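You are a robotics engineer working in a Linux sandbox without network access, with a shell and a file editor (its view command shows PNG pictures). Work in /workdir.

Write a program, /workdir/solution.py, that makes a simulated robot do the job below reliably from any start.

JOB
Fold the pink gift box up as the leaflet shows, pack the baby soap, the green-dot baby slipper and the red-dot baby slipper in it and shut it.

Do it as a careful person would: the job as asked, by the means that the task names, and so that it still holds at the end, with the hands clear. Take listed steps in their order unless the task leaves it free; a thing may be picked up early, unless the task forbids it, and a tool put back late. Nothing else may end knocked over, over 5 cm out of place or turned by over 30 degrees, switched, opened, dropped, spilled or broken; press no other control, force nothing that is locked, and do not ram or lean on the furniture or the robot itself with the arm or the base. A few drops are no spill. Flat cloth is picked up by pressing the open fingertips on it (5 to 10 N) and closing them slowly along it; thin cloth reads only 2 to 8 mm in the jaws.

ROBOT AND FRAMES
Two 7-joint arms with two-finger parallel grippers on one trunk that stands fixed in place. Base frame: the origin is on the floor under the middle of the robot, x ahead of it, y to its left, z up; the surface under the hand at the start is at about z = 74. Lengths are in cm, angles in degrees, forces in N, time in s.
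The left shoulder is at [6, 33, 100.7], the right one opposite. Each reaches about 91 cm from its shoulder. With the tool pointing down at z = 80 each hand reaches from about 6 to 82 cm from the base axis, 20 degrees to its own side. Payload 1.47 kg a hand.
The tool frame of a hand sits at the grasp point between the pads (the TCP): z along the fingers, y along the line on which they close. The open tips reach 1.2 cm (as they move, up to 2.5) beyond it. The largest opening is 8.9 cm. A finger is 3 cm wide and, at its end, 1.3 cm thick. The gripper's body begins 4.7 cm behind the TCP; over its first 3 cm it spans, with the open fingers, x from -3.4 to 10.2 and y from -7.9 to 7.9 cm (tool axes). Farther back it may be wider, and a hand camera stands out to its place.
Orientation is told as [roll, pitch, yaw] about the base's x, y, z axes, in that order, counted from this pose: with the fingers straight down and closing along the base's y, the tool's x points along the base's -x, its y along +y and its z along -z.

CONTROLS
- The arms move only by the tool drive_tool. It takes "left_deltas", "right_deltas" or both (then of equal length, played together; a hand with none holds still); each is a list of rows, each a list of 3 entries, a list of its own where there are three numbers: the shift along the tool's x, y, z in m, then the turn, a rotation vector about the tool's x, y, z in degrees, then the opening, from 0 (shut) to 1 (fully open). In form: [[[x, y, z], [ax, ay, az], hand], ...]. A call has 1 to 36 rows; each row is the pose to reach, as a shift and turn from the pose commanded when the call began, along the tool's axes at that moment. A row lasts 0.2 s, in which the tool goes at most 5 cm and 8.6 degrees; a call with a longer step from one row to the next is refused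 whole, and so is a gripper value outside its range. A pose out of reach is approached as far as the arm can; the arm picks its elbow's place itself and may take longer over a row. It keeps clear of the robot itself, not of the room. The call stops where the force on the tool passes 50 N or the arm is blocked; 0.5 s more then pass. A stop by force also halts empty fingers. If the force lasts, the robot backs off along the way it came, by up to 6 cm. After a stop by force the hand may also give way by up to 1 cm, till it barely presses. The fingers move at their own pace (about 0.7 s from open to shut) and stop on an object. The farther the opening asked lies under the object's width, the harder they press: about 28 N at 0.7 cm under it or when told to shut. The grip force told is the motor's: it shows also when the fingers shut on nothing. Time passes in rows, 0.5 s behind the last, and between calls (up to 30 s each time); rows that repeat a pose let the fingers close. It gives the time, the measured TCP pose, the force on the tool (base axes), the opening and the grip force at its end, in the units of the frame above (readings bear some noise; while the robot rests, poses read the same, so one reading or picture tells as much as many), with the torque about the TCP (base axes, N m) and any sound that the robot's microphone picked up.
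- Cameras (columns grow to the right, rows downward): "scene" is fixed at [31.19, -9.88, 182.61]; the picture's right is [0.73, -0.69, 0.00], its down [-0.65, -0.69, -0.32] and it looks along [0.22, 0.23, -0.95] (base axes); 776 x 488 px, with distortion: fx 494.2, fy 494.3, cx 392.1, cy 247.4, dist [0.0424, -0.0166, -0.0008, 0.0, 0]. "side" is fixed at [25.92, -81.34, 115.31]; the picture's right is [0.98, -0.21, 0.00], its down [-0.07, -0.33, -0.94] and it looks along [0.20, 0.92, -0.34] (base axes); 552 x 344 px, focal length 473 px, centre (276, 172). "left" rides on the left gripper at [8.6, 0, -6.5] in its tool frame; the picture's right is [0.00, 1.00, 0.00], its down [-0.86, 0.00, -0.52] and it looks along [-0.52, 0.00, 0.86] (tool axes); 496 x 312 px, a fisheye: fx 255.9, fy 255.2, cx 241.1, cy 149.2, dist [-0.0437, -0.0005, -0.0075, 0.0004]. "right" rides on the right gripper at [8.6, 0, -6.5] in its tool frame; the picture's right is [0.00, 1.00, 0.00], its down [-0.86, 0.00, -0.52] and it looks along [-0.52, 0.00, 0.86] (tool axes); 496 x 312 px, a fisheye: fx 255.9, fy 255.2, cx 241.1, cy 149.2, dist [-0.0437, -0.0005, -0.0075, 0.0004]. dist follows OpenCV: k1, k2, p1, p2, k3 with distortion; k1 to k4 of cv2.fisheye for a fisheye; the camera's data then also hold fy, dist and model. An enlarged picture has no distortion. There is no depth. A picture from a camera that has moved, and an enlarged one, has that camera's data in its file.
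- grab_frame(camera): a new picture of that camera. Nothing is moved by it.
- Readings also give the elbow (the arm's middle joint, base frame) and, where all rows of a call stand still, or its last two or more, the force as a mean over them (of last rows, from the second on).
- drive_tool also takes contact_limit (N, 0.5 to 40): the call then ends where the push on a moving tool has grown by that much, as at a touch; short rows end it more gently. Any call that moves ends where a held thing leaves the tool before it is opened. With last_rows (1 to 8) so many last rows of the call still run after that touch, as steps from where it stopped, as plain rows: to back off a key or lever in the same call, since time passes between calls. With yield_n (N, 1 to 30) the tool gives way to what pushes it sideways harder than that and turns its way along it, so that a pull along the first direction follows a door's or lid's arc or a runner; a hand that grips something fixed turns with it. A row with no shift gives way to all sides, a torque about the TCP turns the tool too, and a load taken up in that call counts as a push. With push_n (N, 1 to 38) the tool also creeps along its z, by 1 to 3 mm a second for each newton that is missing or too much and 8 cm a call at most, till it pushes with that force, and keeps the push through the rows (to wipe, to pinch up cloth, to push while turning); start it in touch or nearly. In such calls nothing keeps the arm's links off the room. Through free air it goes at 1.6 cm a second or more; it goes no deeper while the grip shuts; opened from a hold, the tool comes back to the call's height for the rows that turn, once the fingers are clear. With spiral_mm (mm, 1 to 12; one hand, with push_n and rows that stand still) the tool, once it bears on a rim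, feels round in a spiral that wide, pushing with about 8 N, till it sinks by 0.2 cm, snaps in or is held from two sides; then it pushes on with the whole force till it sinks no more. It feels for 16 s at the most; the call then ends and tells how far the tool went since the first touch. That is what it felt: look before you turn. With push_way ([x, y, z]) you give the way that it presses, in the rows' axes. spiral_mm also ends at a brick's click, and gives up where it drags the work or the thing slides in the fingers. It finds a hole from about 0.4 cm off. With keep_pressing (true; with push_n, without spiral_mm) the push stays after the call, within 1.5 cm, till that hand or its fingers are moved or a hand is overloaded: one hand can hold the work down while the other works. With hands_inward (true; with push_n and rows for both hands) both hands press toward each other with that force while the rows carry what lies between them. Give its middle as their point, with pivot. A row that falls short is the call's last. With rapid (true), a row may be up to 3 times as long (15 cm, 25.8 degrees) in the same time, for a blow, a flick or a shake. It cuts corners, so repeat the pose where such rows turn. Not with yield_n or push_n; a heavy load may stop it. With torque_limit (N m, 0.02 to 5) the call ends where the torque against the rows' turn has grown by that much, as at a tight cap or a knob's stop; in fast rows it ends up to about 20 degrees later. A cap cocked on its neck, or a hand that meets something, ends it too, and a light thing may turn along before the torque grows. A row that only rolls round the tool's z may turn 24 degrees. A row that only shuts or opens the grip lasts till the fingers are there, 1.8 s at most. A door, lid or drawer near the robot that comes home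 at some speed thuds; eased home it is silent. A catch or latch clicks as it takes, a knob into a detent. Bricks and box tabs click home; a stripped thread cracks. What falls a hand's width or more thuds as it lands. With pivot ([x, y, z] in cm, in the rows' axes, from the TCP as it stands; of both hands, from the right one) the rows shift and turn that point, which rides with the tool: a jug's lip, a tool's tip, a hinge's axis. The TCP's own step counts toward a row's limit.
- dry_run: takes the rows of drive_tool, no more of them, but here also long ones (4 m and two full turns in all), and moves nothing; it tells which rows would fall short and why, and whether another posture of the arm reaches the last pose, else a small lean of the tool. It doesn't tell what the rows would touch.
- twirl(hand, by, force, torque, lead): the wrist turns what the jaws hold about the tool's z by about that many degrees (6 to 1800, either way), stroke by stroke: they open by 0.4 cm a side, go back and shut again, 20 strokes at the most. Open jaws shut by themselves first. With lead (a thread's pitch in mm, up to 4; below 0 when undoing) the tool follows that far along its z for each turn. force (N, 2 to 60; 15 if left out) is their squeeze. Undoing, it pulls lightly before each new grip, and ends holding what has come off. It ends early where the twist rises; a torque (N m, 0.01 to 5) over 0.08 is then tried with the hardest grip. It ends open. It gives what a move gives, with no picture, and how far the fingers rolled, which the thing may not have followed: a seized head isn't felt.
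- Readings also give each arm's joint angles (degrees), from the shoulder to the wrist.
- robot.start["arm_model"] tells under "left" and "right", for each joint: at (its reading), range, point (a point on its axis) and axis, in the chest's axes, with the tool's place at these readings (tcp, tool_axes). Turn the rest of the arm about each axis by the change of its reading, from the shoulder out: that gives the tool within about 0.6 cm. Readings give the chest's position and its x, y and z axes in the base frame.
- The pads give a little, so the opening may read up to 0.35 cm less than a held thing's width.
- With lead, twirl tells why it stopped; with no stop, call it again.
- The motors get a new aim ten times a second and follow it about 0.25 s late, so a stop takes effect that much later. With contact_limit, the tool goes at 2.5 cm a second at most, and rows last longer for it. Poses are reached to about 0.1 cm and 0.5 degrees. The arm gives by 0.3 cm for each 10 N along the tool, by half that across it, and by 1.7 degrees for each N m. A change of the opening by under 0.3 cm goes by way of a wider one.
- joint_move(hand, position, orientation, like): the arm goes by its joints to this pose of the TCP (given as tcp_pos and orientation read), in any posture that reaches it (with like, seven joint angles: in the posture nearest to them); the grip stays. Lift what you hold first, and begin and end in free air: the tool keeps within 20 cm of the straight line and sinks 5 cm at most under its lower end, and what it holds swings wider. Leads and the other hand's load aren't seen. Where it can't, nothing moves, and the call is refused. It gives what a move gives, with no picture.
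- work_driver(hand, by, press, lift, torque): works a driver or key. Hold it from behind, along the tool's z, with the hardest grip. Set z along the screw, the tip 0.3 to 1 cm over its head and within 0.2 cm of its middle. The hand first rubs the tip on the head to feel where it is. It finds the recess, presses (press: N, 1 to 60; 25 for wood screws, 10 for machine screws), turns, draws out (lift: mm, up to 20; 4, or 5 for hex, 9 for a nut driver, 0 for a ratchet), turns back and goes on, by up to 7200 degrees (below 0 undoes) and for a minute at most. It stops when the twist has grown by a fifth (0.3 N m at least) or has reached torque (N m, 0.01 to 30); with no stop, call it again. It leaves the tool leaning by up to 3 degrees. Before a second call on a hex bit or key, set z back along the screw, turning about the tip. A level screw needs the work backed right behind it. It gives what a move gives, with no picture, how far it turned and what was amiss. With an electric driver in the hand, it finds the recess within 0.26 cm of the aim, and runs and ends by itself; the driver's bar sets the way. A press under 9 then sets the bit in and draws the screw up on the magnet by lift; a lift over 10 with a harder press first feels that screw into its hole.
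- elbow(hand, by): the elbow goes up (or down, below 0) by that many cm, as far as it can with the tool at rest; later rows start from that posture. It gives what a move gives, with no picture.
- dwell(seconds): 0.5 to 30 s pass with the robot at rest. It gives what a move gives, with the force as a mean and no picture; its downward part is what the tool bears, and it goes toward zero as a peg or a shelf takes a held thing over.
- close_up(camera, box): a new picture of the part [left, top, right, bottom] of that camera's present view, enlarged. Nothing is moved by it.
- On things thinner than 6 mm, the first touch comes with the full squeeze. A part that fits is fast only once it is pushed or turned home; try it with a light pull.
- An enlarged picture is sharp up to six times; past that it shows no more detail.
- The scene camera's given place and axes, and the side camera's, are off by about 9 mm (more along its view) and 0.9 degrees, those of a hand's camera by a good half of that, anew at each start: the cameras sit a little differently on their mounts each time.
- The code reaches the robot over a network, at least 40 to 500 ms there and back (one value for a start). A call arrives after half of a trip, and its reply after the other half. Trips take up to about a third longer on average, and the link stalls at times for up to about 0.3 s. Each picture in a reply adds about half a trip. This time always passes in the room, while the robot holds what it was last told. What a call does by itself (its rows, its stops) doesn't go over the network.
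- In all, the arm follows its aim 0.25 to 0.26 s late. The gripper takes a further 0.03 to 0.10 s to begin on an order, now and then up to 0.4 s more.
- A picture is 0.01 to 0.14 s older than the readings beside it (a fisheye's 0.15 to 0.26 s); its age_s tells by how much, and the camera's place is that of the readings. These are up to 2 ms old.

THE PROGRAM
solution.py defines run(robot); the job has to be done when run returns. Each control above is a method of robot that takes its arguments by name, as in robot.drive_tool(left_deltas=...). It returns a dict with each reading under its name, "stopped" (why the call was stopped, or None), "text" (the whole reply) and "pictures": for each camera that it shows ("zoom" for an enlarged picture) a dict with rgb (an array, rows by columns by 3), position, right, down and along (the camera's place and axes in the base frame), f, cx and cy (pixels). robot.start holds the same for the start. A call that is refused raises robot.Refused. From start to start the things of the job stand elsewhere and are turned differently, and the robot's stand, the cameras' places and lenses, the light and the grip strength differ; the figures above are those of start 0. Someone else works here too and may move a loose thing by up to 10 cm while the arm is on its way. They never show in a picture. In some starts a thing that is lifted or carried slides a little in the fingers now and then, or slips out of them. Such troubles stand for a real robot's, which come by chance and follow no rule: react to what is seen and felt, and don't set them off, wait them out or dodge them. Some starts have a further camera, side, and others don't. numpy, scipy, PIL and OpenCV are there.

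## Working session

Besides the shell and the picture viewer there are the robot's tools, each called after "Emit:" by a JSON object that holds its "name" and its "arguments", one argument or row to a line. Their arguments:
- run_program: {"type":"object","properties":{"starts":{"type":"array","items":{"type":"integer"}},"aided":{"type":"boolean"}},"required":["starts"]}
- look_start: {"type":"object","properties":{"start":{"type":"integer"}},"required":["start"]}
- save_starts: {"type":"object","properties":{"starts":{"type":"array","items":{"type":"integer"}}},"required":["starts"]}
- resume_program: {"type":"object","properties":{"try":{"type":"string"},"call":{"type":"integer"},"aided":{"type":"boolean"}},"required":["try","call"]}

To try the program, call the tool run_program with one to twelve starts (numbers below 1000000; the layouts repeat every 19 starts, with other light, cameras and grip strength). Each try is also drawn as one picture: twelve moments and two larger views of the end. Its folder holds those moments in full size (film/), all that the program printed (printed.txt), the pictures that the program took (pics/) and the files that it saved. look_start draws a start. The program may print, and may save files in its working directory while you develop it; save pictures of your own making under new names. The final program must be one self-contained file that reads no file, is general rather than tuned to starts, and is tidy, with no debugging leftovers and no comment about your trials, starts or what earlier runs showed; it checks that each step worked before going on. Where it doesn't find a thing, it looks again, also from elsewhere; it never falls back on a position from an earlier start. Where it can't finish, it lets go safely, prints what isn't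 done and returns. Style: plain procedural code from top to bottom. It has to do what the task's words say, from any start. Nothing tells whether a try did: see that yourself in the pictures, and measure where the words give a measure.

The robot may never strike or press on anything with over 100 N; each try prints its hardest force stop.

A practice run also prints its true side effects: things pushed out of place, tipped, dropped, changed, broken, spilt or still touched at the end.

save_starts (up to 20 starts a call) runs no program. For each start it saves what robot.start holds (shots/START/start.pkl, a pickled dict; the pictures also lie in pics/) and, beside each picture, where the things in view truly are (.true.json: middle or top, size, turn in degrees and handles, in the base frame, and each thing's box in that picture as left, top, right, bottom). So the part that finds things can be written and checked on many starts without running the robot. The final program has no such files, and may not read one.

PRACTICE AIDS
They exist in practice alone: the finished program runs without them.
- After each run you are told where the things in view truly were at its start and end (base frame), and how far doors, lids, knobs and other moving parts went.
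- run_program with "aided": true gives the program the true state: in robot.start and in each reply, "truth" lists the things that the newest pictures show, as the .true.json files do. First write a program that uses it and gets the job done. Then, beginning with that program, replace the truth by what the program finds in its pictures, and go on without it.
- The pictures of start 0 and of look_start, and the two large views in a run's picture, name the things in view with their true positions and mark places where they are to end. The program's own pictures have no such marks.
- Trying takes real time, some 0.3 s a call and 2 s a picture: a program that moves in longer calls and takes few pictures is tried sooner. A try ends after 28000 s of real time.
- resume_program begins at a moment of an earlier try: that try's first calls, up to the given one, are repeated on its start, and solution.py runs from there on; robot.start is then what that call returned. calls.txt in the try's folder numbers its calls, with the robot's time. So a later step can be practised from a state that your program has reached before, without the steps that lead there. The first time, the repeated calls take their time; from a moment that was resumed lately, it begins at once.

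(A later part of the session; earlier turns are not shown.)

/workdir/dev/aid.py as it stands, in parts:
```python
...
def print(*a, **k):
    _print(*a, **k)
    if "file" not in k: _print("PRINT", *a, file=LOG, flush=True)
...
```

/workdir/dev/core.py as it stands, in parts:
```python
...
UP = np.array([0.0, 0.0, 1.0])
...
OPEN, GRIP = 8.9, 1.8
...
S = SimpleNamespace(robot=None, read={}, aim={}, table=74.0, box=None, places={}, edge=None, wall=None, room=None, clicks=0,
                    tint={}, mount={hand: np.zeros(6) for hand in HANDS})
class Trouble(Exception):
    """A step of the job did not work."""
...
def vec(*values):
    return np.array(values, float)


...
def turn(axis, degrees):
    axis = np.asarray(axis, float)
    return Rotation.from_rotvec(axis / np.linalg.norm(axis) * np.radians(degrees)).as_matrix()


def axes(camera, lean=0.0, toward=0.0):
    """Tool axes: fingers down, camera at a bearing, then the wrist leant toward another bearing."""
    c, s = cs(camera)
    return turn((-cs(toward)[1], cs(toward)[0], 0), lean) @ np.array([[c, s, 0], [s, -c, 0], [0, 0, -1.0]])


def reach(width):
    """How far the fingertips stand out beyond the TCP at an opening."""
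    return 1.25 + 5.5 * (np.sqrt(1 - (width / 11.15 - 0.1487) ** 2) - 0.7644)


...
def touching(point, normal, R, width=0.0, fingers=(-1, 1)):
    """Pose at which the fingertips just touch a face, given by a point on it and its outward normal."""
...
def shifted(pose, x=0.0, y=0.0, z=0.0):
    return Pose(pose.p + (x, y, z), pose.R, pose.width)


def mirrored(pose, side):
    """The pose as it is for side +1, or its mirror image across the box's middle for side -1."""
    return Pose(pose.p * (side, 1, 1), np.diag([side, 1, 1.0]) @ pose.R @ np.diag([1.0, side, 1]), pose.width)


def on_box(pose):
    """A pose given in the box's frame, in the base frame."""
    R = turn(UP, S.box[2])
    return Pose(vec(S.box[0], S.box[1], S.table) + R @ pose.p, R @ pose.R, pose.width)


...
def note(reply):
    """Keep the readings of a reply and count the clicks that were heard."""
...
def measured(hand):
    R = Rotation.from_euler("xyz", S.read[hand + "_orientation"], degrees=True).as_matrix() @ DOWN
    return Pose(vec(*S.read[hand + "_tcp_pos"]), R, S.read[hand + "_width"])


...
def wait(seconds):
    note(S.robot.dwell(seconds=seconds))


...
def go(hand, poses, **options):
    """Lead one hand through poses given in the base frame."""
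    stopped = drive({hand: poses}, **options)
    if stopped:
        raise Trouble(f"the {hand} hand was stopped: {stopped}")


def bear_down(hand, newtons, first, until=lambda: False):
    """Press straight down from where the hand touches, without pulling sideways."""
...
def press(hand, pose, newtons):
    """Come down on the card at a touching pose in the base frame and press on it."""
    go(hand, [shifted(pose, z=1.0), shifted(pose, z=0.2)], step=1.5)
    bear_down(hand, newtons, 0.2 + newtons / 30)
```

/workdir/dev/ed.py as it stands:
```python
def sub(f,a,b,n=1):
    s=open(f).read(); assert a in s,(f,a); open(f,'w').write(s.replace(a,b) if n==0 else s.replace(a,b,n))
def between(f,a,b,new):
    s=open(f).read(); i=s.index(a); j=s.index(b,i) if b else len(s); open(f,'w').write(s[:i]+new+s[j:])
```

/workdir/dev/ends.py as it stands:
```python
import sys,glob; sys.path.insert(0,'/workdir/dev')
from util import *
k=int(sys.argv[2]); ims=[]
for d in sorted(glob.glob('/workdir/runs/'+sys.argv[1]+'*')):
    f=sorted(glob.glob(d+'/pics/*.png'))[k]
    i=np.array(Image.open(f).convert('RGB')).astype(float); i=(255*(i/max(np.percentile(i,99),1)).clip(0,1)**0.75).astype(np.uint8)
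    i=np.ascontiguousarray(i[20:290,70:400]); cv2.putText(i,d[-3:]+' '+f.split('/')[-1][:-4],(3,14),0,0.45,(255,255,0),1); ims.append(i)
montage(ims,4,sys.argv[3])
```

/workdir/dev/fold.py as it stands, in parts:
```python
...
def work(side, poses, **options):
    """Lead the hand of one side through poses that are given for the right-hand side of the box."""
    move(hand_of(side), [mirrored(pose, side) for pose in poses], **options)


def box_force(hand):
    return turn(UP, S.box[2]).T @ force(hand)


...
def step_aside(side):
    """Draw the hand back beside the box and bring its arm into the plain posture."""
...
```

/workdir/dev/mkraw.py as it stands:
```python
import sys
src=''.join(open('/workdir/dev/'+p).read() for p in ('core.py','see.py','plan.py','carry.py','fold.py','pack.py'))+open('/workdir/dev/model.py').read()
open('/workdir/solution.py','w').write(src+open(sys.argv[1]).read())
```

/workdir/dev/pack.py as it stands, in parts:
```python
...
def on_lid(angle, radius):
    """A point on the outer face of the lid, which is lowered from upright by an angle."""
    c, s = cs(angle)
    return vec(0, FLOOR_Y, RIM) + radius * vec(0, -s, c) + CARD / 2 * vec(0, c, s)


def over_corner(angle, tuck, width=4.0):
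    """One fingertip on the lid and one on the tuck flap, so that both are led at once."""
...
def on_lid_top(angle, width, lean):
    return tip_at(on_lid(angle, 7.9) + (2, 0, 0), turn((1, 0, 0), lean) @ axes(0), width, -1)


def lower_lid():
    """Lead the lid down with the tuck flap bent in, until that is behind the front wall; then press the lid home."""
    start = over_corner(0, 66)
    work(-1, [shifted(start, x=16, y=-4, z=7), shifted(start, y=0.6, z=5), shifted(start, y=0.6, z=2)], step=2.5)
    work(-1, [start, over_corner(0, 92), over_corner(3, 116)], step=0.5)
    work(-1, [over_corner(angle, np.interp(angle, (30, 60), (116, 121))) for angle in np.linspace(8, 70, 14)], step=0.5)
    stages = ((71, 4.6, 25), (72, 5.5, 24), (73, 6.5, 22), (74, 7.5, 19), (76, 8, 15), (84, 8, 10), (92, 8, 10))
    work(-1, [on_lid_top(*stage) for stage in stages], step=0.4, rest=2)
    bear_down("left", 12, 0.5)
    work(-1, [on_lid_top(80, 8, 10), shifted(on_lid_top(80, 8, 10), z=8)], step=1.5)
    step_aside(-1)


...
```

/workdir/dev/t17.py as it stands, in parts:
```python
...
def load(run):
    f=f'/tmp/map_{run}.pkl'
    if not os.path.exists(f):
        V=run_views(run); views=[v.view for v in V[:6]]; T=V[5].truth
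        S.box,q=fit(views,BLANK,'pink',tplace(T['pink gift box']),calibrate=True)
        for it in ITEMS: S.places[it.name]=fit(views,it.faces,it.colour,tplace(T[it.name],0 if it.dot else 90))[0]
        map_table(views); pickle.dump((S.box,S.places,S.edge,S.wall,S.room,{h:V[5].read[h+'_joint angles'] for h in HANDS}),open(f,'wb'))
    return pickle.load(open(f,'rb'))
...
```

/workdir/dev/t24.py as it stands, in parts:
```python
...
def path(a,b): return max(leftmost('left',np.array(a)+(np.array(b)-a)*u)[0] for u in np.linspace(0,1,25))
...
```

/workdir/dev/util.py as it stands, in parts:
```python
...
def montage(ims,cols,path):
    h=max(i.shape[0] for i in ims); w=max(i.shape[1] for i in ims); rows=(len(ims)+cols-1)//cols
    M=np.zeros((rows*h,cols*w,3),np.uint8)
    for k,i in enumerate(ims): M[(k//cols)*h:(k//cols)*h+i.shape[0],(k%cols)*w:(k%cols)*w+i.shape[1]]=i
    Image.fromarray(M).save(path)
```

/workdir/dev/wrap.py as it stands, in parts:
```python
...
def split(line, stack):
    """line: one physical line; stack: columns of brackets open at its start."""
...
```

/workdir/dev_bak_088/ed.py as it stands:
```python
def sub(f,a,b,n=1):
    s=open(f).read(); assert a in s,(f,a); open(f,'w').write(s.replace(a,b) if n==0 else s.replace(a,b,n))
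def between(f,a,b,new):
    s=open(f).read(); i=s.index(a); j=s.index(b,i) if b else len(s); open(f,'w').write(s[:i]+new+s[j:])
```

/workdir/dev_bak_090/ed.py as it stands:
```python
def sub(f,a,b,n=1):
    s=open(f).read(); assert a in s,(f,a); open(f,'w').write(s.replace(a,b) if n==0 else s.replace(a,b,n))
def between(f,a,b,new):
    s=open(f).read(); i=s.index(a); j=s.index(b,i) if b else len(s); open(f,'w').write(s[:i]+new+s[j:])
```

```bash
cd /workdir/dev; cat > x4.py <<'EOF'

_drive = drive
def drive(ways, *a, **k):
    r = _drive(ways, *a, **k)
    for h in ways:
        m = measured(h); tip = m.p + m.R @ vec(0, m.width / 2, reach(m.width))
        print(h, 'F', np.round(box_force(h), 1).tolist(), 'tcp', np.round(m.p, 2).tolist(), 'tipz', round(tip[2] - S.table, 2), 'aimz', round(S.aim[h].p[2], 2), r, S.read.get('heard'))
    return r

def setup(robot):
    S.robot = robot
    robot.start.setdefault("arm_model", S.model)
    note(robot.start); wait(0.5)
    S.read.setdefault("chest position", [0, 0, 100.7])
    P = mirrored(shifted(over_corner(0, 66), y=0.6, z=2), -1); m = measured("left")
    yaw = Rotation.from_matrix(m.R @ P.R.T).as_euler("xyz", degrees=True)[2]
    o = m.p - turn(UP, yaw) @ P.p
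    S.box = (o[0], o[1], yaw); S.table = o[2]; print(S.box, S.table)
    S.aim = {"left": on_box(P), "right": measured("right")._replace(width=OPEN)}

def run(robot):
    setup(robot)
    start = over_corner(0, 66)
    work(-1, [start, over_corner(0, 92), over_corner(3, 116)], step=0.5)
    work(-1, [over_corner(angle, np.interp(angle, (30, 60), (116, 121))) for angle in np.linspace(8, 70, 14)], step=0.5)
    stages = ((71, 4.6, 25), (72, 5.5, 24), (73, 6.5, 22), (74, 7.5, 19), (76, 8, 15), (84, 8, 10), (92, 8, 10))
    work(-1, [on_lid_top(*stage) for stage in stages], step=0.4, rest=2)
    bear_down("left", 12, 0.5)
    robot.grab_frame(camera="left"); robot.grab_frame(camera="right")
    work(-1, [on_lid_top(80, 8, 10), shifted(on_lid_top(80, 8, 10), z=8)], step=1.5)
    robot.grab_frame(camera="left"); robot.grab_frame(camera="right")
EOF
python3 mkraw.py x4.py; cd ..; python3 dev/ends.py 095 -1 v.png; python3 dev/ends.py 095 -2 v2.png; ls runs/095_start231/pics | tail -8
```

```text
418_right.json
418_right.png
424_right.json
424_right.png
468_right.json
468_right.png
484_right.json
484_right.png
```

View /workdir/v.png

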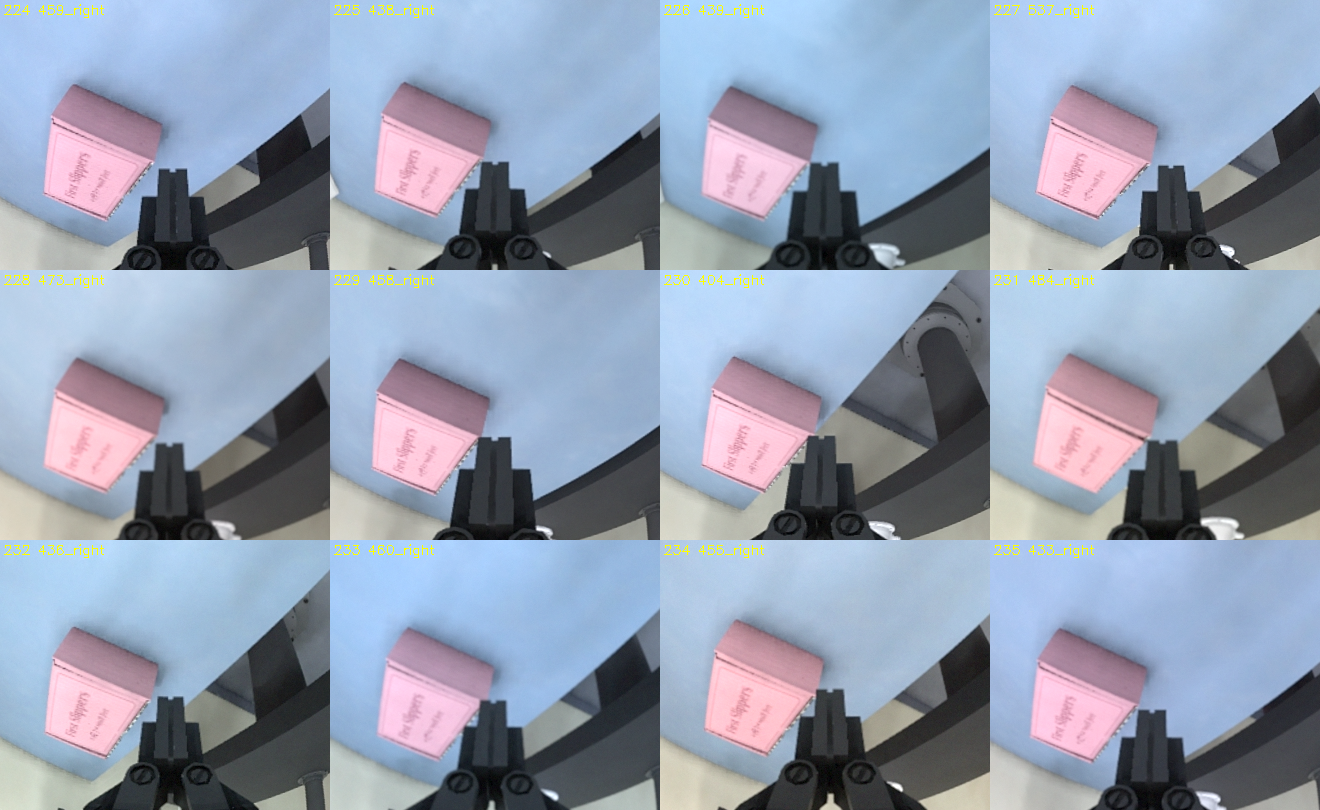

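View /workdir/v2.png

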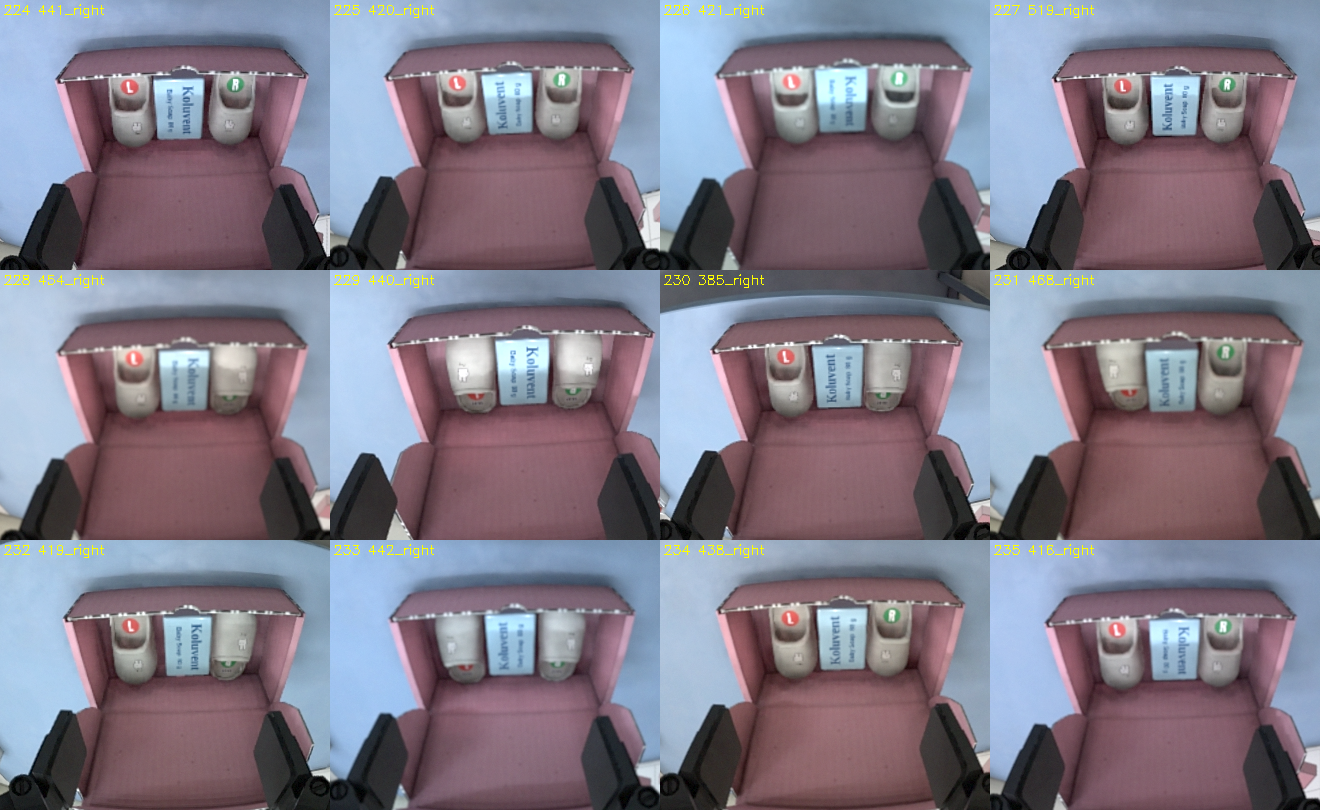

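Emit:
{"name": "resume_program", "arguments": {
  "try": "095_start231",
  "call": 421
}}

```text
start 231: the program ran to its end; ended at 1129 s after 10 calls; force stops 0; side effects: none; picture: runs/096_start231/film.png
truly, at the start (base frame, cm): pink gift box middle [51.9, -2.0, 74.1], turned 124.0 degrees; baby soap middle [72.6, 30.2, 75.2], turned 13.0 degrees; pink gift box inside top [51.6, -2.2, 74.3], turned 124.0 degrees; green-dot baby slipper middle [55.2, 37.7, 75.6], turned 163.0 degrees; red-dot baby slipper middle [52.5, -24.6, 75.6], turned 83.0 degrees; pink gift box right inner wall middle [40.3, 15.0, 74.1], turned to 0.0 degrees (shut 90.0, open 0.0); pink gift box right wall top middle [42.1, 12.3, 74.1], turned to 0.0 degrees (shut 90.0, open 0.0); pink gift box right outer wall middle [44.0, 9.5, 74.1], turned to 0.0 degrees (shut 90.0, open 0.0); pink gift box right front ear middle [51.9, 14.1, 74.1], turned to -0.0 degrees (shut 90.0, open 0.0); pink gift box left lid wing middle [43.5, -22.2, 74.1], turned to 0.0 degrees (shut 90.0, open 0.0); pink gift box lid middle [36.8, -12.3, 74.1], turned to -0.0 degrees (shut 90.0, open 0.0); pink gift box left back ear middle [51.9, -18.0, 74.1], turned to 0.0 degrees (shut 90.0, open 0.0); pink gift box back wall middle [44.3, -7.2, 74.1], turned to -0.0 degrees (shut 90.0, open 0.0); pink gift box right back ear middle [36.9, 3.8, 74.1], turned to 0.0 degrees (shut 90.0, open 0.0); pink gift box tuck flap middle [29.7, -17.2, 74.1], turned to -0.0 degrees (shut 90.0, open 0.0); pink gift box left outer wall middle [59.7, -13.5, 74.1], turned to 0.0 degrees (shut 90.0, open 0.0)
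truly, at the end (base frame, cm): pink gift box middle [48.8, 11.0, 74.1], turned -90.0 degrees; baby soap middle [49.6, 11.0, 75.5], turned -180.0 degrees; pink gift box inside top [49.2, 11.0, 74.3], turned -90.0 degrees; green-dot baby slipper middle [49.1, 16.7, 75.9], turned 90.0 degrees; red-dot baby slipper middle [48.8, 5.8, 75.9], turned -87.0 degrees; pink gift box lid middle [48.8, 11.0, 80.4], turned to 87.0 degrees (shut 90.0, open 0.0); pink gift box tuck flap middle [42.9, 11.0, 77.9], turned to 92.5 degrees (shut 90.0, open 0.0); pink gift box front wall middle [42.6, 11.0, 77.2], turned to 89.2 degrees (shut 90.0, open 0.0); pink gift box left wall top middle [48.7, 21.5, 80.2], turned to 92.9 degrees (shut 90.0, open 0.0); pink gift box left lid wing middle [48.6, 20.8, 78.2], turned to 88.9 degrees (shut 90.0, open 0.0); pink gift box left front ear middle [45.3, 21.5, 77.1], turned to 89.5 degrees (shut 90.0, open 0.0); pink gift box left inner wall middle [48.7, 21.2, 77.2], turned to 86.4 degrees (shut 90.0, open 0.0); pink gift box right wall top middle [48.9, 0.5, 80.2], turned to 94.9 degrees (shut 90.0, open 0.0); pink gift box left outer wall middle [48.7, 21.9, 77.2], turned to 89.6 degrees (shut 90.0, open 0.0); pink gift box right lid wing middle [48.7, 1.2, 78.2], turned to 87.9 degrees (shut 90.0, open 0.0); pink gift box back wall middle [54.9, 11.1, 77.2], turned to 91.3 degrees (shut 90.0, open 0.0)
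truly, parts that move: pink gift box right inner wall turns from 90 (shut) to 0 (open) degrees: 0 at the start, 0 to 110.2 on the way, 90.9 at the end; pink gift box right wall top turns from 90 (shut) to 0 (open) degrees: 0 at the start, 0 to 99.2 on the way, 94.9 at the end; pink gift box right outer wall turns from 90 (shut) to 0 (open) degrees: 0 at the start, 0 to 90.4 on the way, 89.6 at the end; pink gift box right front ear turns from 90 (shut) to 0 (open) degrees: -0 at the start, -15.8 to 142.2 on the way, 89.5 at the end; pink gift box left lid wing turns from 90 (shut) to 0 (open) degrees: 0 at the start, -0.4 to 148.5 on the way, 88.9 at the end; pink gift box lid turns from 90 (shut) to 0 (open) degrees: -0 at the start, -1.2 to 87.1 on the way, 87 at the end; pink gift box left back ear turns from 90 (shut) to 0 (open) degrees: 0 at the start, -26.9 to 139.3 on the way, 89.6 at the end; pink gift box back wall turns from 90 (shut) to 0 (open) degrees: -0 at the start, -0.1 to 147.3 on the way, 91.3 at the end
(np.float64(48.42016342245452), np.float64(10.832625645968768), np.float64(-89.5)) 74.00275432757277
left F [0.8, -1.4, 3.7] tcp [52.68, 12.94, 92.51] tipz 15.76 aimz 92.33 None None
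left F [-0.4, -2.3, 4.7] tcp [44.48, 12.81, 84.44] tipz 9.16 aimz 84.34 None None
left F [-1.6, 0.5, 6.5] tcp [42.55, 12.85, 81.28] tipz 6.53 aimz 80.95 None None
left F [-2.9, 1.9, 10.6] tcp [42.83, 12.84, 81.09] tipz 6.45 aimz 80.45 None None
left F [-0.3, 0.9, -1.0] tcp [42.54, 12.84, 90.66] tipz 15.82 aimz 90.59 None None
```

```bash
cd /workdir/dev; grep -n "ITEMS\|def slipper\|SLIPPER\|SOAP" see.py | head; grep -n -A8 "^ITEMS" see.py; python3 - <<'EOF'
import json,glob
f=sorted(glob.glob('/workdir/shots/*/pics/*.true.json'))[0]
d=json.load(open(f))
for t in (d if isinstance(d,list) else d.get('things',d)):
    if 'slipper' in str(t) or 'soap' in str(t) or 'tuck' in str(t) or 'inside' in str(t): print(t)
EOF
python3 - <<'EOF'
s=open('x4.py').read()
s=s.replace('''    bear_down("left", 12, 0.5)
''','''    bear_down("left", 12, 0.5)
    bear_down("left", 18, 0.3)
    bear_down("left", 24, 0.3)
''').replace('''    robot.grab_frame(camera="left"); robot.grab_frame(camera="right")
    work''','    work')
open('x5.py','w').write(s)
EOF
python3 mkraw.py x5.py
```

```text
35:SLIPPER = [ring(SOLE, 0.4), ring(SOLE, 1.4), ring(both_halves([(1.2, -4), (1.8, -2.5), (1.8, 0.8)]), 2.4),
42:ITEMS = (Item("baby soap", BAR, "soap", None, (0, 0.3, 0.1)),
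43:         Item("green-dot baby slipper", SLIPPER, "cream", "green", (-5.6, 0.5, 1.65)),
44:         Item("red-dot baby slipper", SLIPPER, "cream", "red", (5.6, 0.5, 1.65)))
42:ITEMS = (Item("baby soap", BAR, "soap", None, (0, 0.3, 0.1)),
43-         Item("green-dot baby slipper", SLIPPER, "cream", "green", (-5.6, 0.5, 1.65)),
44-         Item("red-dot baby slipper", SLIPPER, "cream", "red", (5.6, 0.5, 1.65)))
45-
46-
47-def placed(points, place):
48-    """Points of a thing in the base frame. Its place is x, y, its heading and, if it is lifted, its height above the table."""
49-    return points @ turn(UP, place[2]).T + (place[0], place[1], S.table + sum(place[3:]))
50-
{'name': 'baby soap', 'centre': [55.0, 37.5, 75.2], 'size': [7.8, 5.0, 2.4], 'yaw': 138.0, 'tilt': 0, 'foot_top_z': [74.0, 76.4], 'box': [270, 110, 329, 168]}
{'name': 'pink gift box inside', 'top': [57.2, 2.8, 74.3], 'size': [17.2, 9.6], 'yaw': -174.0}
{'name': 'green-dot baby slipper', 'centre': [41.8, 34.4, 75.6], 'size': [5.2, 11.3, 3.2], 'yaw': 129.0, 'tilt': 0, 'foot_top_z': [74.0, 77.2], 'box': [250, 15, 318, 88]}
{'name': 'red-dot baby slipper', 'centre': [39.9, -26.6, 75.6], 'size': [5.2, 11.3, 3.2], 'yaw': -101.0, 'tilt': 0, 'foot_top_z': [74.0, 77.2], 'box': [-24, 50, 7, 114]}
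{'name': 'pink gift box tuck flap', 'centre': [59.8, -23.6, 74.1], 'handles': [[60.0, -25.5, 74.1]], 'moves': 'turns', 'axis': [-1.0, -0.1, 0.0], 'pivot': [59.6, -20.9, 74.1], 'now': -0.0, 'shut_open': [90.0, 0.0], 'box': [3, 121, 41, 192]}
```

Emit:
{"name": "resume_program", "arguments": {
  "try": "095_start231",
  "call": 421
}}

```text
start 231: the program ran to its end; ended at 1144 s after 17 calls; force stops 0; side effects: none; picture: runs/097_start231/film.png
truly, at the start (base frame, cm): pink gift box middle [51.9, -2.0, 74.1], turned 124.0 degrees; baby soap middle [72.6, 30.2, 75.2], turned 13.0 degrees; pink gift box inside top [51.6, -2.2, 74.3], turned 124.0 degrees; green-dot baby slipper middle [55.2, 37.7, 75.6], turned 163.0 degrees; red-dot baby slipper middle [52.5, -24.6, 75.6], turned 83.0 degrees; pink gift box right inner wall middle [40.3, 15.0, 74.1], turned to 0.0 degrees (shut 90.0, open 0.0); pink gift box right wall top middle [42.1, 12.3, 74.1], turned to 0.0 degrees (shut 90.0, open 0.0); pink gift box right outer wall middle [44.0, 9.5, 74.1], turned to 0.0 degrees (shut 90.0, open 0.0); pink gift box right front ear middle [51.9, 14.1, 74.1], turned to -0.0 degrees (shut 90.0, open 0.0); pink gift box left lid wing middle [43.5, -22.2, 74.1], turned to 0.0 degrees (shut 90.0, open 0.0); pink gift box lid middle [36.8, -12.3, 74.1], turned to -0.0 degrees (shut 90.0, open 0.0); pink gift box left back ear middle [51.9, -18.0, 74.1], turned to 0.0 degrees (shut 90.0, open 0.0); pink gift box back wall middle [44.3, -7.2, 74.1], turned to -0.0 degrees (shut 90.0, open 0.0); pink gift box right back ear middle [36.9, 3.8, 74.1], turned to 0.0 degrees (shut 90.0, open 0.0); pink gift box tuck flap middle [29.7, -17.2, 74.1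], turned to -0.0 degrees (shut 90.0, open 0.0); pink gift box left outer wall middle [59.7, -13.5, 74.1], turned to 0.0 degrees (shut 90.0, open 0.0)
truly, at the end (base frame, cm): pink gift box middle [46.9, 11.1, 74.1], turned -89.0 degrees; baby soap middle [47.6, 11.1, 75.5], turned -179.0 degrees; green-dot baby slipper middle [47.0, 16.9, 75.9], turned 92.0 degrees; pink gift box lid middle [46.9, 11.1, 80.0], turned to 91.0 degrees (shut 90.0, open 0.0); pink gift box front wall middle [40.7, 10.9, 77.2], turned to 89.1 degrees (shut 90.0, open 0.0); pink gift box tuck flap middle [41.0, 11.0, 77.1], turned to 88.6 degrees (shut 90.0, open 0.0); pink gift box left wall top middle [46.6, 21.6, 80.2], turned to 92.9 degrees (shut 90.0, open 0.0); pink gift box left lid wing middle [46.6, 20.8, 77.8], turned to 89.0 degrees (shut 90.0, open 0.0); pink gift box left inner wall middle [46.6, 21.2, 77.2], turned to 86.5 degrees (shut 90.0, open 0.0); pink gift box left outer wall middle [46.6, 21.9, 77.2], turned to 89.6 degrees (shut 90.0, open 0.0); pink gift box right wall top middle [47.1, 0.6, 80.2], turned to 94.7 degrees (shut 90.0, open 0.0); pink gift box back wall middle [52.9, 11.2, 77.2], turned to 91.3 degrees (shut 90.0, open 0.0); pink gift box right lid wing middle [47.1, 1.3, 77.8], turned to 88.2 degrees (shut 90.0, open 0.0); pink gift box right inner wall middle [47.1, 0.9, 77.2], turned to 85.4 degrees (shut 90.0, open 0.0); pink gift box right outer wall middle [47.1, 0.2, 77.2], turned to 89.6 degrees (shut 90.0, open 0.0); small left-foot black cat slipper middle [48.8, -36.1, 77.0], turned 94.0 degrees
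truly, parts that move: pink gift box right inner wall turns from 90 (shut) to 0 (open) degrees: 0 at the start, 0 to 90.9 on the way, 85.4 at the end; pink gift box right wall top turns from 90 (shut) to 0 (open) degrees: 0 at the start, 0 to 94.9 on the way, 94.7 at the end; pink gift box right outer wall turns from 90 (shut) to 0 (open) degrees: 0 at the start, 0 to 89.6 on the way, 89.6 at the end; pink gift box right front ear turns from 90 (shut) to 0 (open) degrees: -0 at the start, -0 to -0 on the way, -0 at the end; pink gift box left lid wing turns from 90 (shut) to 0 (open) degrees: 0 at the start, 0 to 89 on the way, 89 at the end; pink gift box lid turns from 90 (shut) to 0 (open) degrees: -0 at the start, -0.2 to 91 on the way, 91 at the end; pink gift box left back ear turns from 90 (shut) to 0 (open) degrees: 0 at the start, 0 to 0 on the way, 0 at the end; pink gift box back wall turns from 90 (shut) to 0 (open) degrees: -0 at the start, -0 to 91.3 on the way, 91.3 at the end
(np.float64(48.42016342245452), np.float64(10.832625645968768), np.float64(-89.5)) 74.00275432757277
left F [0.8, -1.3, 3.6] tcp [52.68, 12.94, 92.55] tipz 15.8 aimz 92.33 None None
left F [-0.2, -0.9, 2.9] tcp [44.53, 12.78, 84.46] tipz 9.18 aimz 84.34 None None
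left F [-2.0, 0.5, 6.0] tcp [42.59, 12.83, 81.29] tipz 6.52 aimz 80.95 None None
left F [-2.6, 2.2, 10.5] tcp [42.85, 12.87, 81.11] tipz 6.43 aimz 80.45 None None
left F [-2.8, 3.5, 13.2] tcp [42.92, 12.84, 80.96] tipz 6.36 aimz 80.15 None None
left F [-0.8, 4.0, 13.8] tcp [43.25, 12.84, 80.85] tipz 6.27 aimz 79.91 None None
left F [0.8, 5.6, 14.0] tcp [43.5, 12.86, 80.69] tipz 6.13 aimz 79.7 None None
left F [0.1, 4.0, 11.4] tcp [43.44, 12.91, 79.96] tipz 5.3 aimz 79.5 None None
left F [0.8, 0.3, 3.9] tcp [43.44, 12.94, 79.37] tipz 4.64 aimz 79.17 None None
left F [-0.8, 2.5, 7.0] tcp [43.72, 12.94, 79.05] tipz 4.34 aimz 78.67 None None
left F [-1.8, -2.1, 16.3] tcp [43.78, 12.93, 78.94] tipz 4.23 aimz 78.17 None None
left F [-3.7, -4.6, 22.5] tcp [43.79, 12.93, 78.91] tipz 4.19 aimz 77.87 None None
left F [-0.2, 0.1, -0.3] tcp [42.6, 12.95, 90.23] tipz 15.35 aimz 90.59 None None
left F [-0.2, 0.1, -0.3] tcp [42.6, 12.95, 90.23] tipz 15.35 aimz 90.59 None None
```

View /workdir/runs/097_start231/film.png

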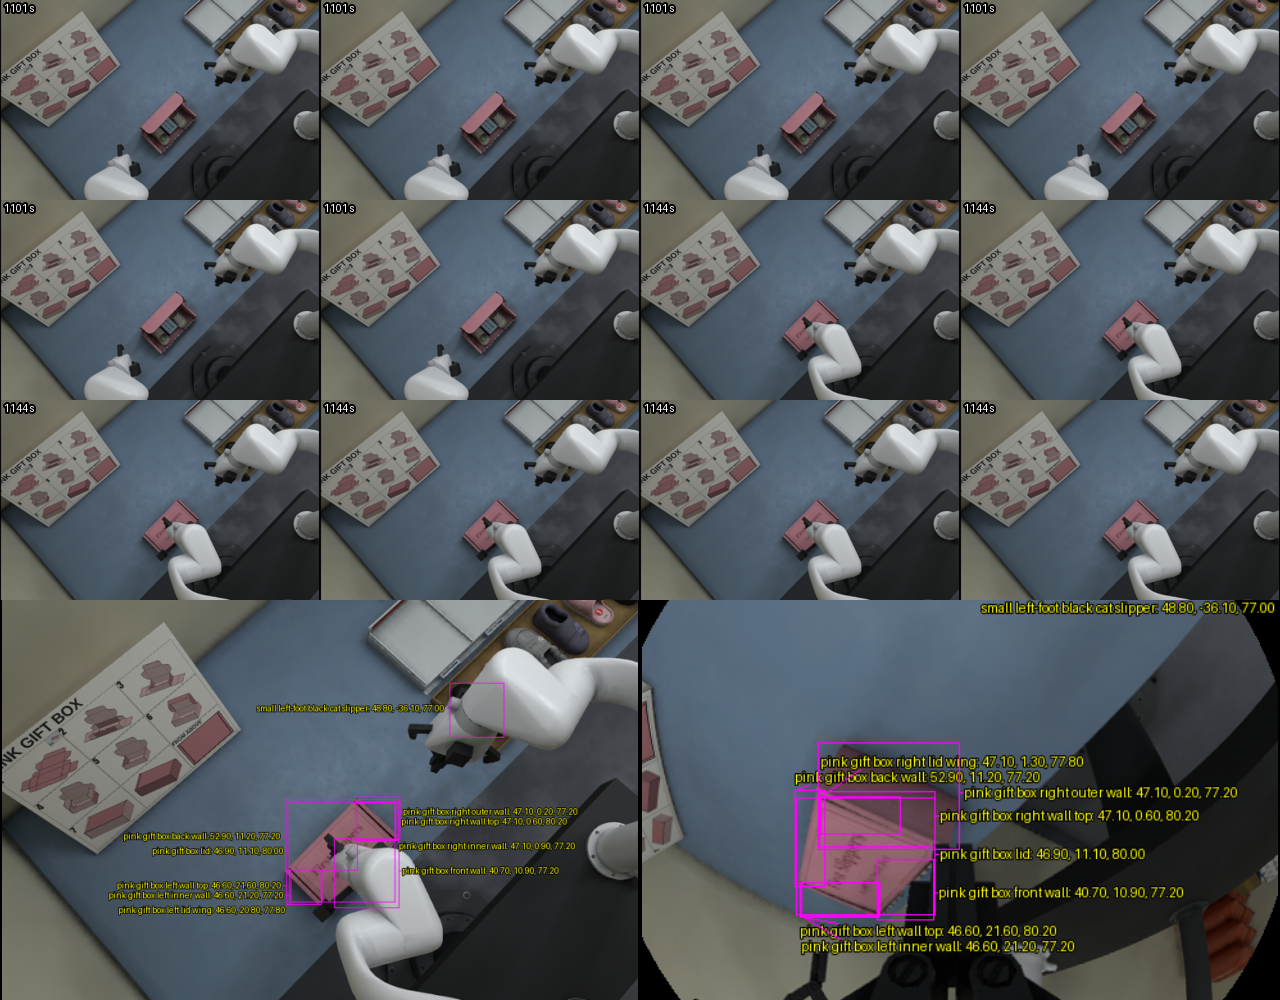

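```bash
cd /workdir/dev; python3 - <<'EOF'
s=open('x5.py').read()
s=s.replace("r, S.read.get('heard'))\n","r, S.read.get('heard'))\n    if getattr(S, 'snap', 0): S.robot.grab_frame(camera='right')\n")
s=s.replace('    bear_down("left", 12, 0.5)\n','    S.snap = 1\n    bear_down("left", 12, 0.5)\n')
open('x6.py','w').write(s)
EOF
python3 mkraw.py x6.py; cat strip.py
```

```text
import sys,glob; sys.path.insert(0,'/workdir/dev')
from util import *
import os; ims=[]; SC=float(os.environ.get("SC",0.45))
cols=int(sys.argv[1])
for a in sys.argv[2:]:
    r,sl=a.split('@'); d=sorted(glob.glob('/workdir/runs/'+r+'*'))[-1]
    fs=[f for f in sorted(glob.glob(d+'/pics/*.png')) if not f.split('/')[-1].startswith('000')]
    for f in eval('fs['+sl+']'):
        i=np.array(Image.open(f).convert('RGB')).astype(float); i=(255*(i/max(np.percentile(i,99),1)).clip(0,1)**0.75).astype(np.uint8)
        i=cv2.resize(i,None,fx=SC,fy=SC,interpolation=cv2.INTER_AREA); cv2.putText(i,d[-3:]+' '+f.split('/')[-1][:-4],(3,12),0,0.4,(255,255,0),1); ims.append(i)
montage(ims,cols,'/workdir/v.png')
```

Emit:
{"name": "resume_program", "arguments": {
  "try": "095_start231",
  "call": 421
}}

```text
start 231: the program ran to its end; ended at 1154 s after 28 calls; force stops 0; side effects: none; picture: runs/098_start231/film.png
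truly, at the start (base frame, cm): pink gift box middle [51.9, -2.0, 74.1], turned 124.0 degrees; baby soap middle [72.6, 30.2, 75.2], turned 13.0 degrees; pink gift box inside top [51.6, -2.2, 74.3], turned 124.0 degrees; green-dot baby slipper middle [55.2, 37.7, 75.6], turned 163.0 degrees; red-dot baby slipper middle [52.5, -24.6, 75.6], turned 83.0 degrees; pink gift box right inner wall middle [40.3, 15.0, 74.1], turned to 0.0 degrees (shut 90.0, open 0.0); pink gift box right wall top middle [42.1, 12.3, 74.1], turned to 0.0 degrees (shut 90.0, open 0.0); pink gift box right outer wall middle [44.0, 9.5, 74.1], turned to 0.0 degrees (shut 90.0, open 0.0); pink gift box right front ear middle [51.9, 14.1, 74.1], turned to -0.0 degrees (shut 90.0, open 0.0); pink gift box left lid wing middle [43.5, -22.2, 74.1], turned to 0.0 degrees (shut 90.0, open 0.0); pink gift box lid middle [36.8, -12.3, 74.1], turned to -0.0 degrees (shut 90.0, open 0.0); pink gift box left back ear middle [51.9, -18.0, 74.1], turned to 0.0 degrees (shut 90.0, open 0.0); pink gift box back wall middle [44.3, -7.2, 74.1], turned to -0.0 degrees (shut 90.0, open 0.0); pink gift box right back ear middle [36.9, 3.8, 74.1], turned to 0.0 degrees (shut 90.0, open 0.0); pink gift box tuck flap middle [29.7, -17.2, 74.1], turned to -0.0 degrees (shut 90.0, open 0.0); pink gift box left outer wall middle [59.7, -13.5, 74.1], turned to 0.0 degrees (shut 90.0, open 0.0)
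truly, at the end (base frame, cm): pink gift box middle [46.5, 11.2, 74.1], turned -88.0 degrees; baby soap middle [47.2, 11.2, 75.5], turned -178.0 degrees; green-dot baby slipper middle [46.6, 17.0, 75.9], turned 92.0 degrees; pink gift box lid middle [46.5, 11.2, 80.0], turned to 90.9 degrees (shut 90.0, open 0.0); pink gift box front wall middle [40.3, 11.0, 77.2], turned to 89.1 degrees (shut 90.0, open 0.0); pink gift box tuck flap middle [40.6, 11.0, 77.1], turned to 88.6 degrees (shut 90.0, open 0.0); pink gift box left wall top middle [46.2, 21.7, 80.2], turned to 92.8 degrees (shut 90.0, open 0.0); pink gift box left lid wing middle [46.2, 20.9, 77.8], turned to 89.0 degrees (shut 90.0, open 0.0); pink gift box left inner wall middle [46.2, 21.3, 77.2], turned to 86.5 degrees (shut 90.0, open 0.0); pink gift box right wall top middle [46.8, 0.6, 80.2], turned to 94.5 degrees (shut 90.0, open 0.0); pink gift box left outer wall middle [46.2, 22.0, 77.2], turned to 89.6 degrees (shut 90.0, open 0.0); pink gift box back wall middle [52.5, 11.3, 77.2], turned to 91.3 degrees (shut 90.0, open 0.0); pink gift box right lid wing middle [46.7, 1.4, 77.8], turned to 88.4 degrees (shut 90.0, open 0.0); pink gift box right inner wall middle [46.7, 1.0, 77.2], turned to 85.4 degrees (shut 90.0, open 0.0); pink gift box right outer wall middle [46.8, 0.3, 77.2], turned to 89.6 degrees (shut 90.0, open 0.0); small left-foot black cat slipper middle [48.8, -36.1, 77.0], turned 94.0 degrees
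truly, parts that move: pink gift box right inner wall turns from 90 (shut) to 0 (open) degrees: 0 at the start, 0 to 90.9 on the way, 85.4 at the end; pink gift box right wall top turns from 90 (shut) to 0 (open) degrees: 0 at the start, 0 to 94.9 on the way, 94.5 at the end; pink gift box right outer wall turns from 90 (shut) to 0 (open) degrees: 0 at the start, 0 to 89.6 on the way, 89.6 at the end; pink gift box right front ear turns from 90 (shut) to 0 (open) degrees: -0 at the start, -0 to -0 on the way, -0 at the end; pink gift box left lid wing turns from 90 (shut) to 0 (open) degrees: 0 at the start, 0 to 89 on the way, 89 at the end; pink gift box lid turns from 90 (shut) to 0 (open) degrees: -0 at the start, -0.2 to 91 on the way, 90.9 at the end; pink gift box left back ear turns from 90 (shut) to 0 (open) degrees: 0 at the start, 0 to 0 on the way, 0 at the end; pink gift box back wall turns from 90 (shut) to 0 (open) degrees: -0 at the start, -0 to 91.3 on the way, 91.3 at the end
(np.float64(48.42016342245452), np.float64(10.832625645968768), np.float64(-89.5)) 74.00275432757277
left F [0.8, -1.3, 3.6] tcp [52.68, 12.94, 92.55] tipz 15.8 aimz 92.33 None None
left F [-0.8, -1.4, 4.3] tcp [44.5, 12.76, 84.58] tipz 9.3 aimz 84.34 None None
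left F [-1.5, 0.6, 7.0] tcp [42.55, 12.84, 81.28] tipz 6.52 aimz 80.95 None None
left F [-2.7, 2.2, 10.8] tcp [42.82, 12.87, 81.11] tipz 6.43 aimz 80.45 None None
left F [-2.6, 3.6, 13.5] tcp [42.96, 12.85, 80.95] tipz 6.34 aimz 80.15 None None
left F [-0.8, 4.0, 14.0] tcp [43.25, 12.86, 80.84] tipz 6.26 aimz 79.92 None None
left F [0.3, 3.9, 11.7] tcp [43.24, 12.89, 80.36] tipz 5.7 aimz 79.72 None None
left F [-0.3, 3.9, 11.5] tcp [43.6, 12.9, 80.14] tipz 5.52 aimz 79.41 None None
left F [0.2, 3.4, 9.1] tcp [43.51, 12.93, 79.46] tipz 4.77 aimz 79.08 None None
left F [-0.3, 1.5, 6.9] tcp [43.66, 12.95, 78.92] tipz 4.2 aimz 78.64 None None
left F [-1.7, -3.5, 15.4] tcp [43.68, 12.94, 78.86] tipz 4.13 aimz 78.14 None None
left F [0.4, 0.1, 16.1] tcp [43.67, 12.94, 78.85] tipz 4.15 aimz 78.01 None None
left F [-1.2, -1.8, 22.1] tcp [43.68, 12.94, 78.81] tipz 4.11 aimz 77.71 None None
left F [-0.2, -0.5, 0.2] tcp [42.57, 12.88, 90.59] tipz 15.73 aimz 90.59 None None
```

```bash
cd /workdir; ls runs/098_start231/pics | tail -30 | grep png | tr '\n' ' '; python3 - <<'EOF'
import sys,glob; sys.path.insert(0,'/workdir/dev')
from util import *
fs=[f for f in sorted(glob.glob('/workdir/runs/098_start231/pics/*right.png'))][-12:-1]
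ims=[]
for f in fs[:9]:
    i=np.array(Image.open(f).convert('RGB'))[90:312,80:330]; i=cv2.resize(i,None,fx=1.7,fy=1.7,interpolation=cv2.INTER_CUBIC); cv2.putText(i,f.split('/')[-1][:-4],(3,12),0,0.4,(255,255,0),1); ims.append(i)
montage(ims,3,'/workdir/v.png')
EOF
```

```text
483_right.png 485_right.png 487_right.png 489_right.png 491_right.png 493_right.png 495_right.png 497_right.png 499_right.png 501_right.png 503_right.png 504_left.png 505_right.png 
```

View /workdir/v.png

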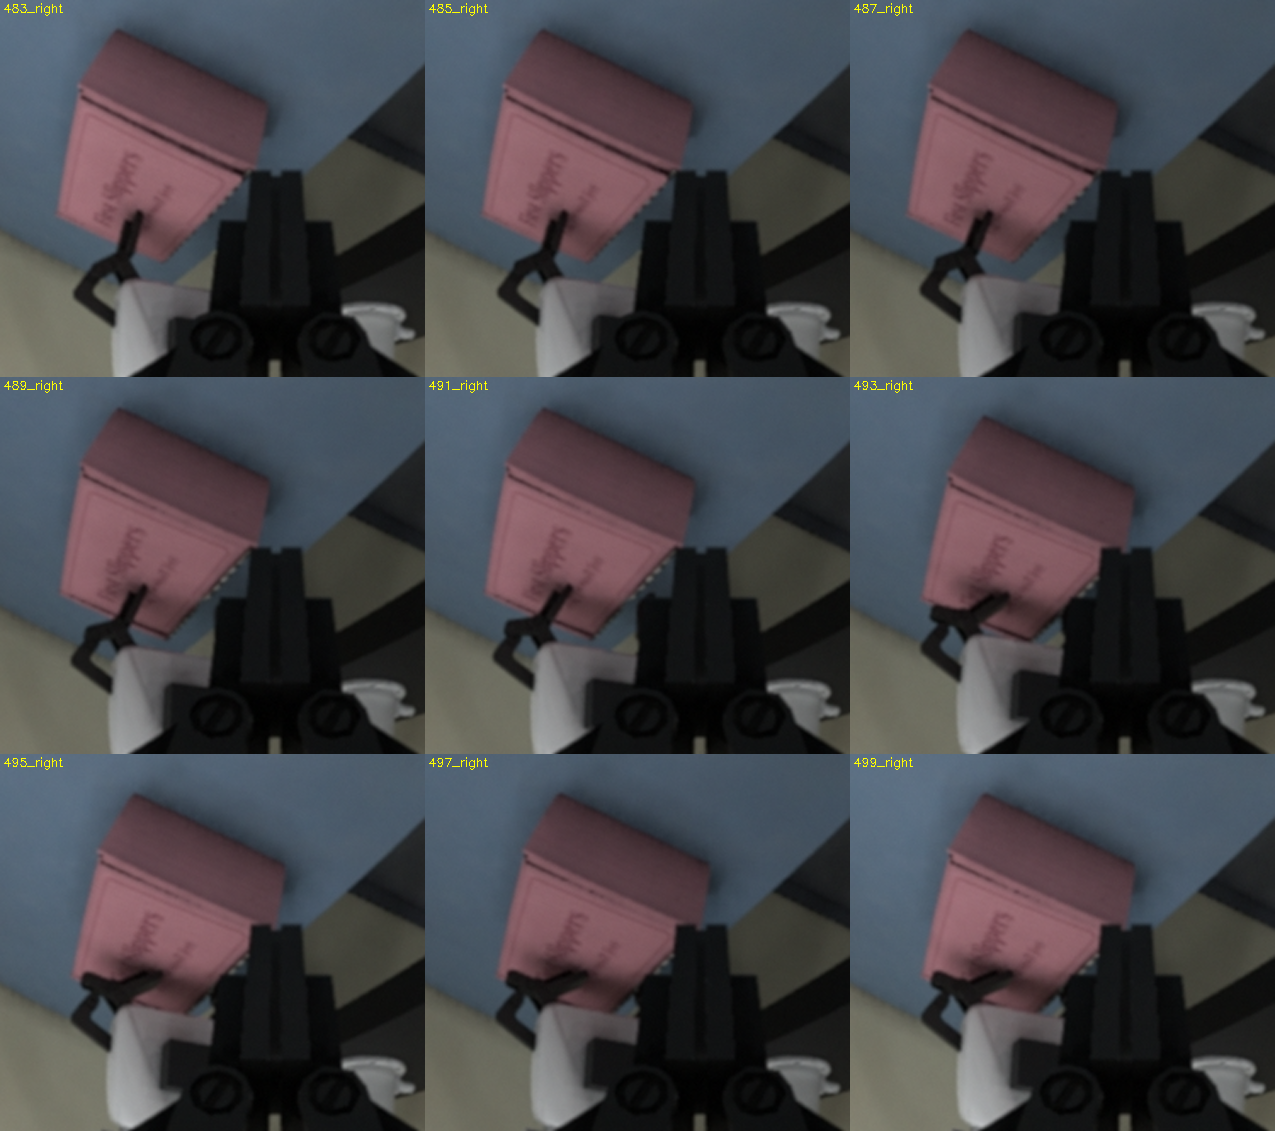

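```bash
cd /workdir/dev; cp -r /workdir/dev /workdir/dev_bak_095; python3 - <<'EOF'
from ed import *
sub('pack.py','''until that is behind the front wall; then press the lid home."""''','''until that and the wings are well inside the walls."""''')
sub('pack.py','''    bear_down("left", 12, 0.5)
    work(-1, [on_lid_top(80, 8, 10), shifted(on_lid_top(80, 8, 10), z=8)], step=1.5)
    step_aside(-1)
''','''    bear_down("left", 9, 0.3)
    work(-1, [on_lid_top(80, 8, 10), shifted(on_lid_top(80, 8, 10), z=8)], step=1.5)


def press_lid_home():
    """Press close to the tuck flap with shut fingers, which bear more than open ones, and feel that the lid is level with the rim."""
    level = on_box(touching(on_lid(90, 10), UP, axes(180)))
    go("left", [shifted(level, z=6)], rest=4)
    press("left", level, 15)
    if measured("left").p[2] > level.p[2]:
        bear_down("left", 25, 0.3)
    gap = measured("left").p[2] - level.p[2]
    go("left", [shifted(level, z=9)], step=1.5)
    step_aside(-1)
    if gap > 0.15:
        raise Trouble("the lid did not go all the way down")
''')
sub('pack.py','''    lower_lid()
''','''    lower_lid()
    press_lid_home()
''')
s=open('x4.py').read()
s=s[:s.index('    bear_down("left", 12, 0.5)')]+'''    bear_down("left", 9, 0.3)
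    work(-1, [on_lid_top(80, 8, 10), shifted(on_lid_top(80, 8, 10), z=8)], step=1.5)
    robot.grab_frame(camera="right")
    press_lid_home()
    robot.grab_frame(camera="right")
'''
open('x7.py','w').write(s)
EOF
python3 mkraw.py x7.py; grep -n "S.table *=\|S.table *+=\|S.table *-=" *.py | grep -v "^[tx][0-9]"
```

```text
(no output)
```

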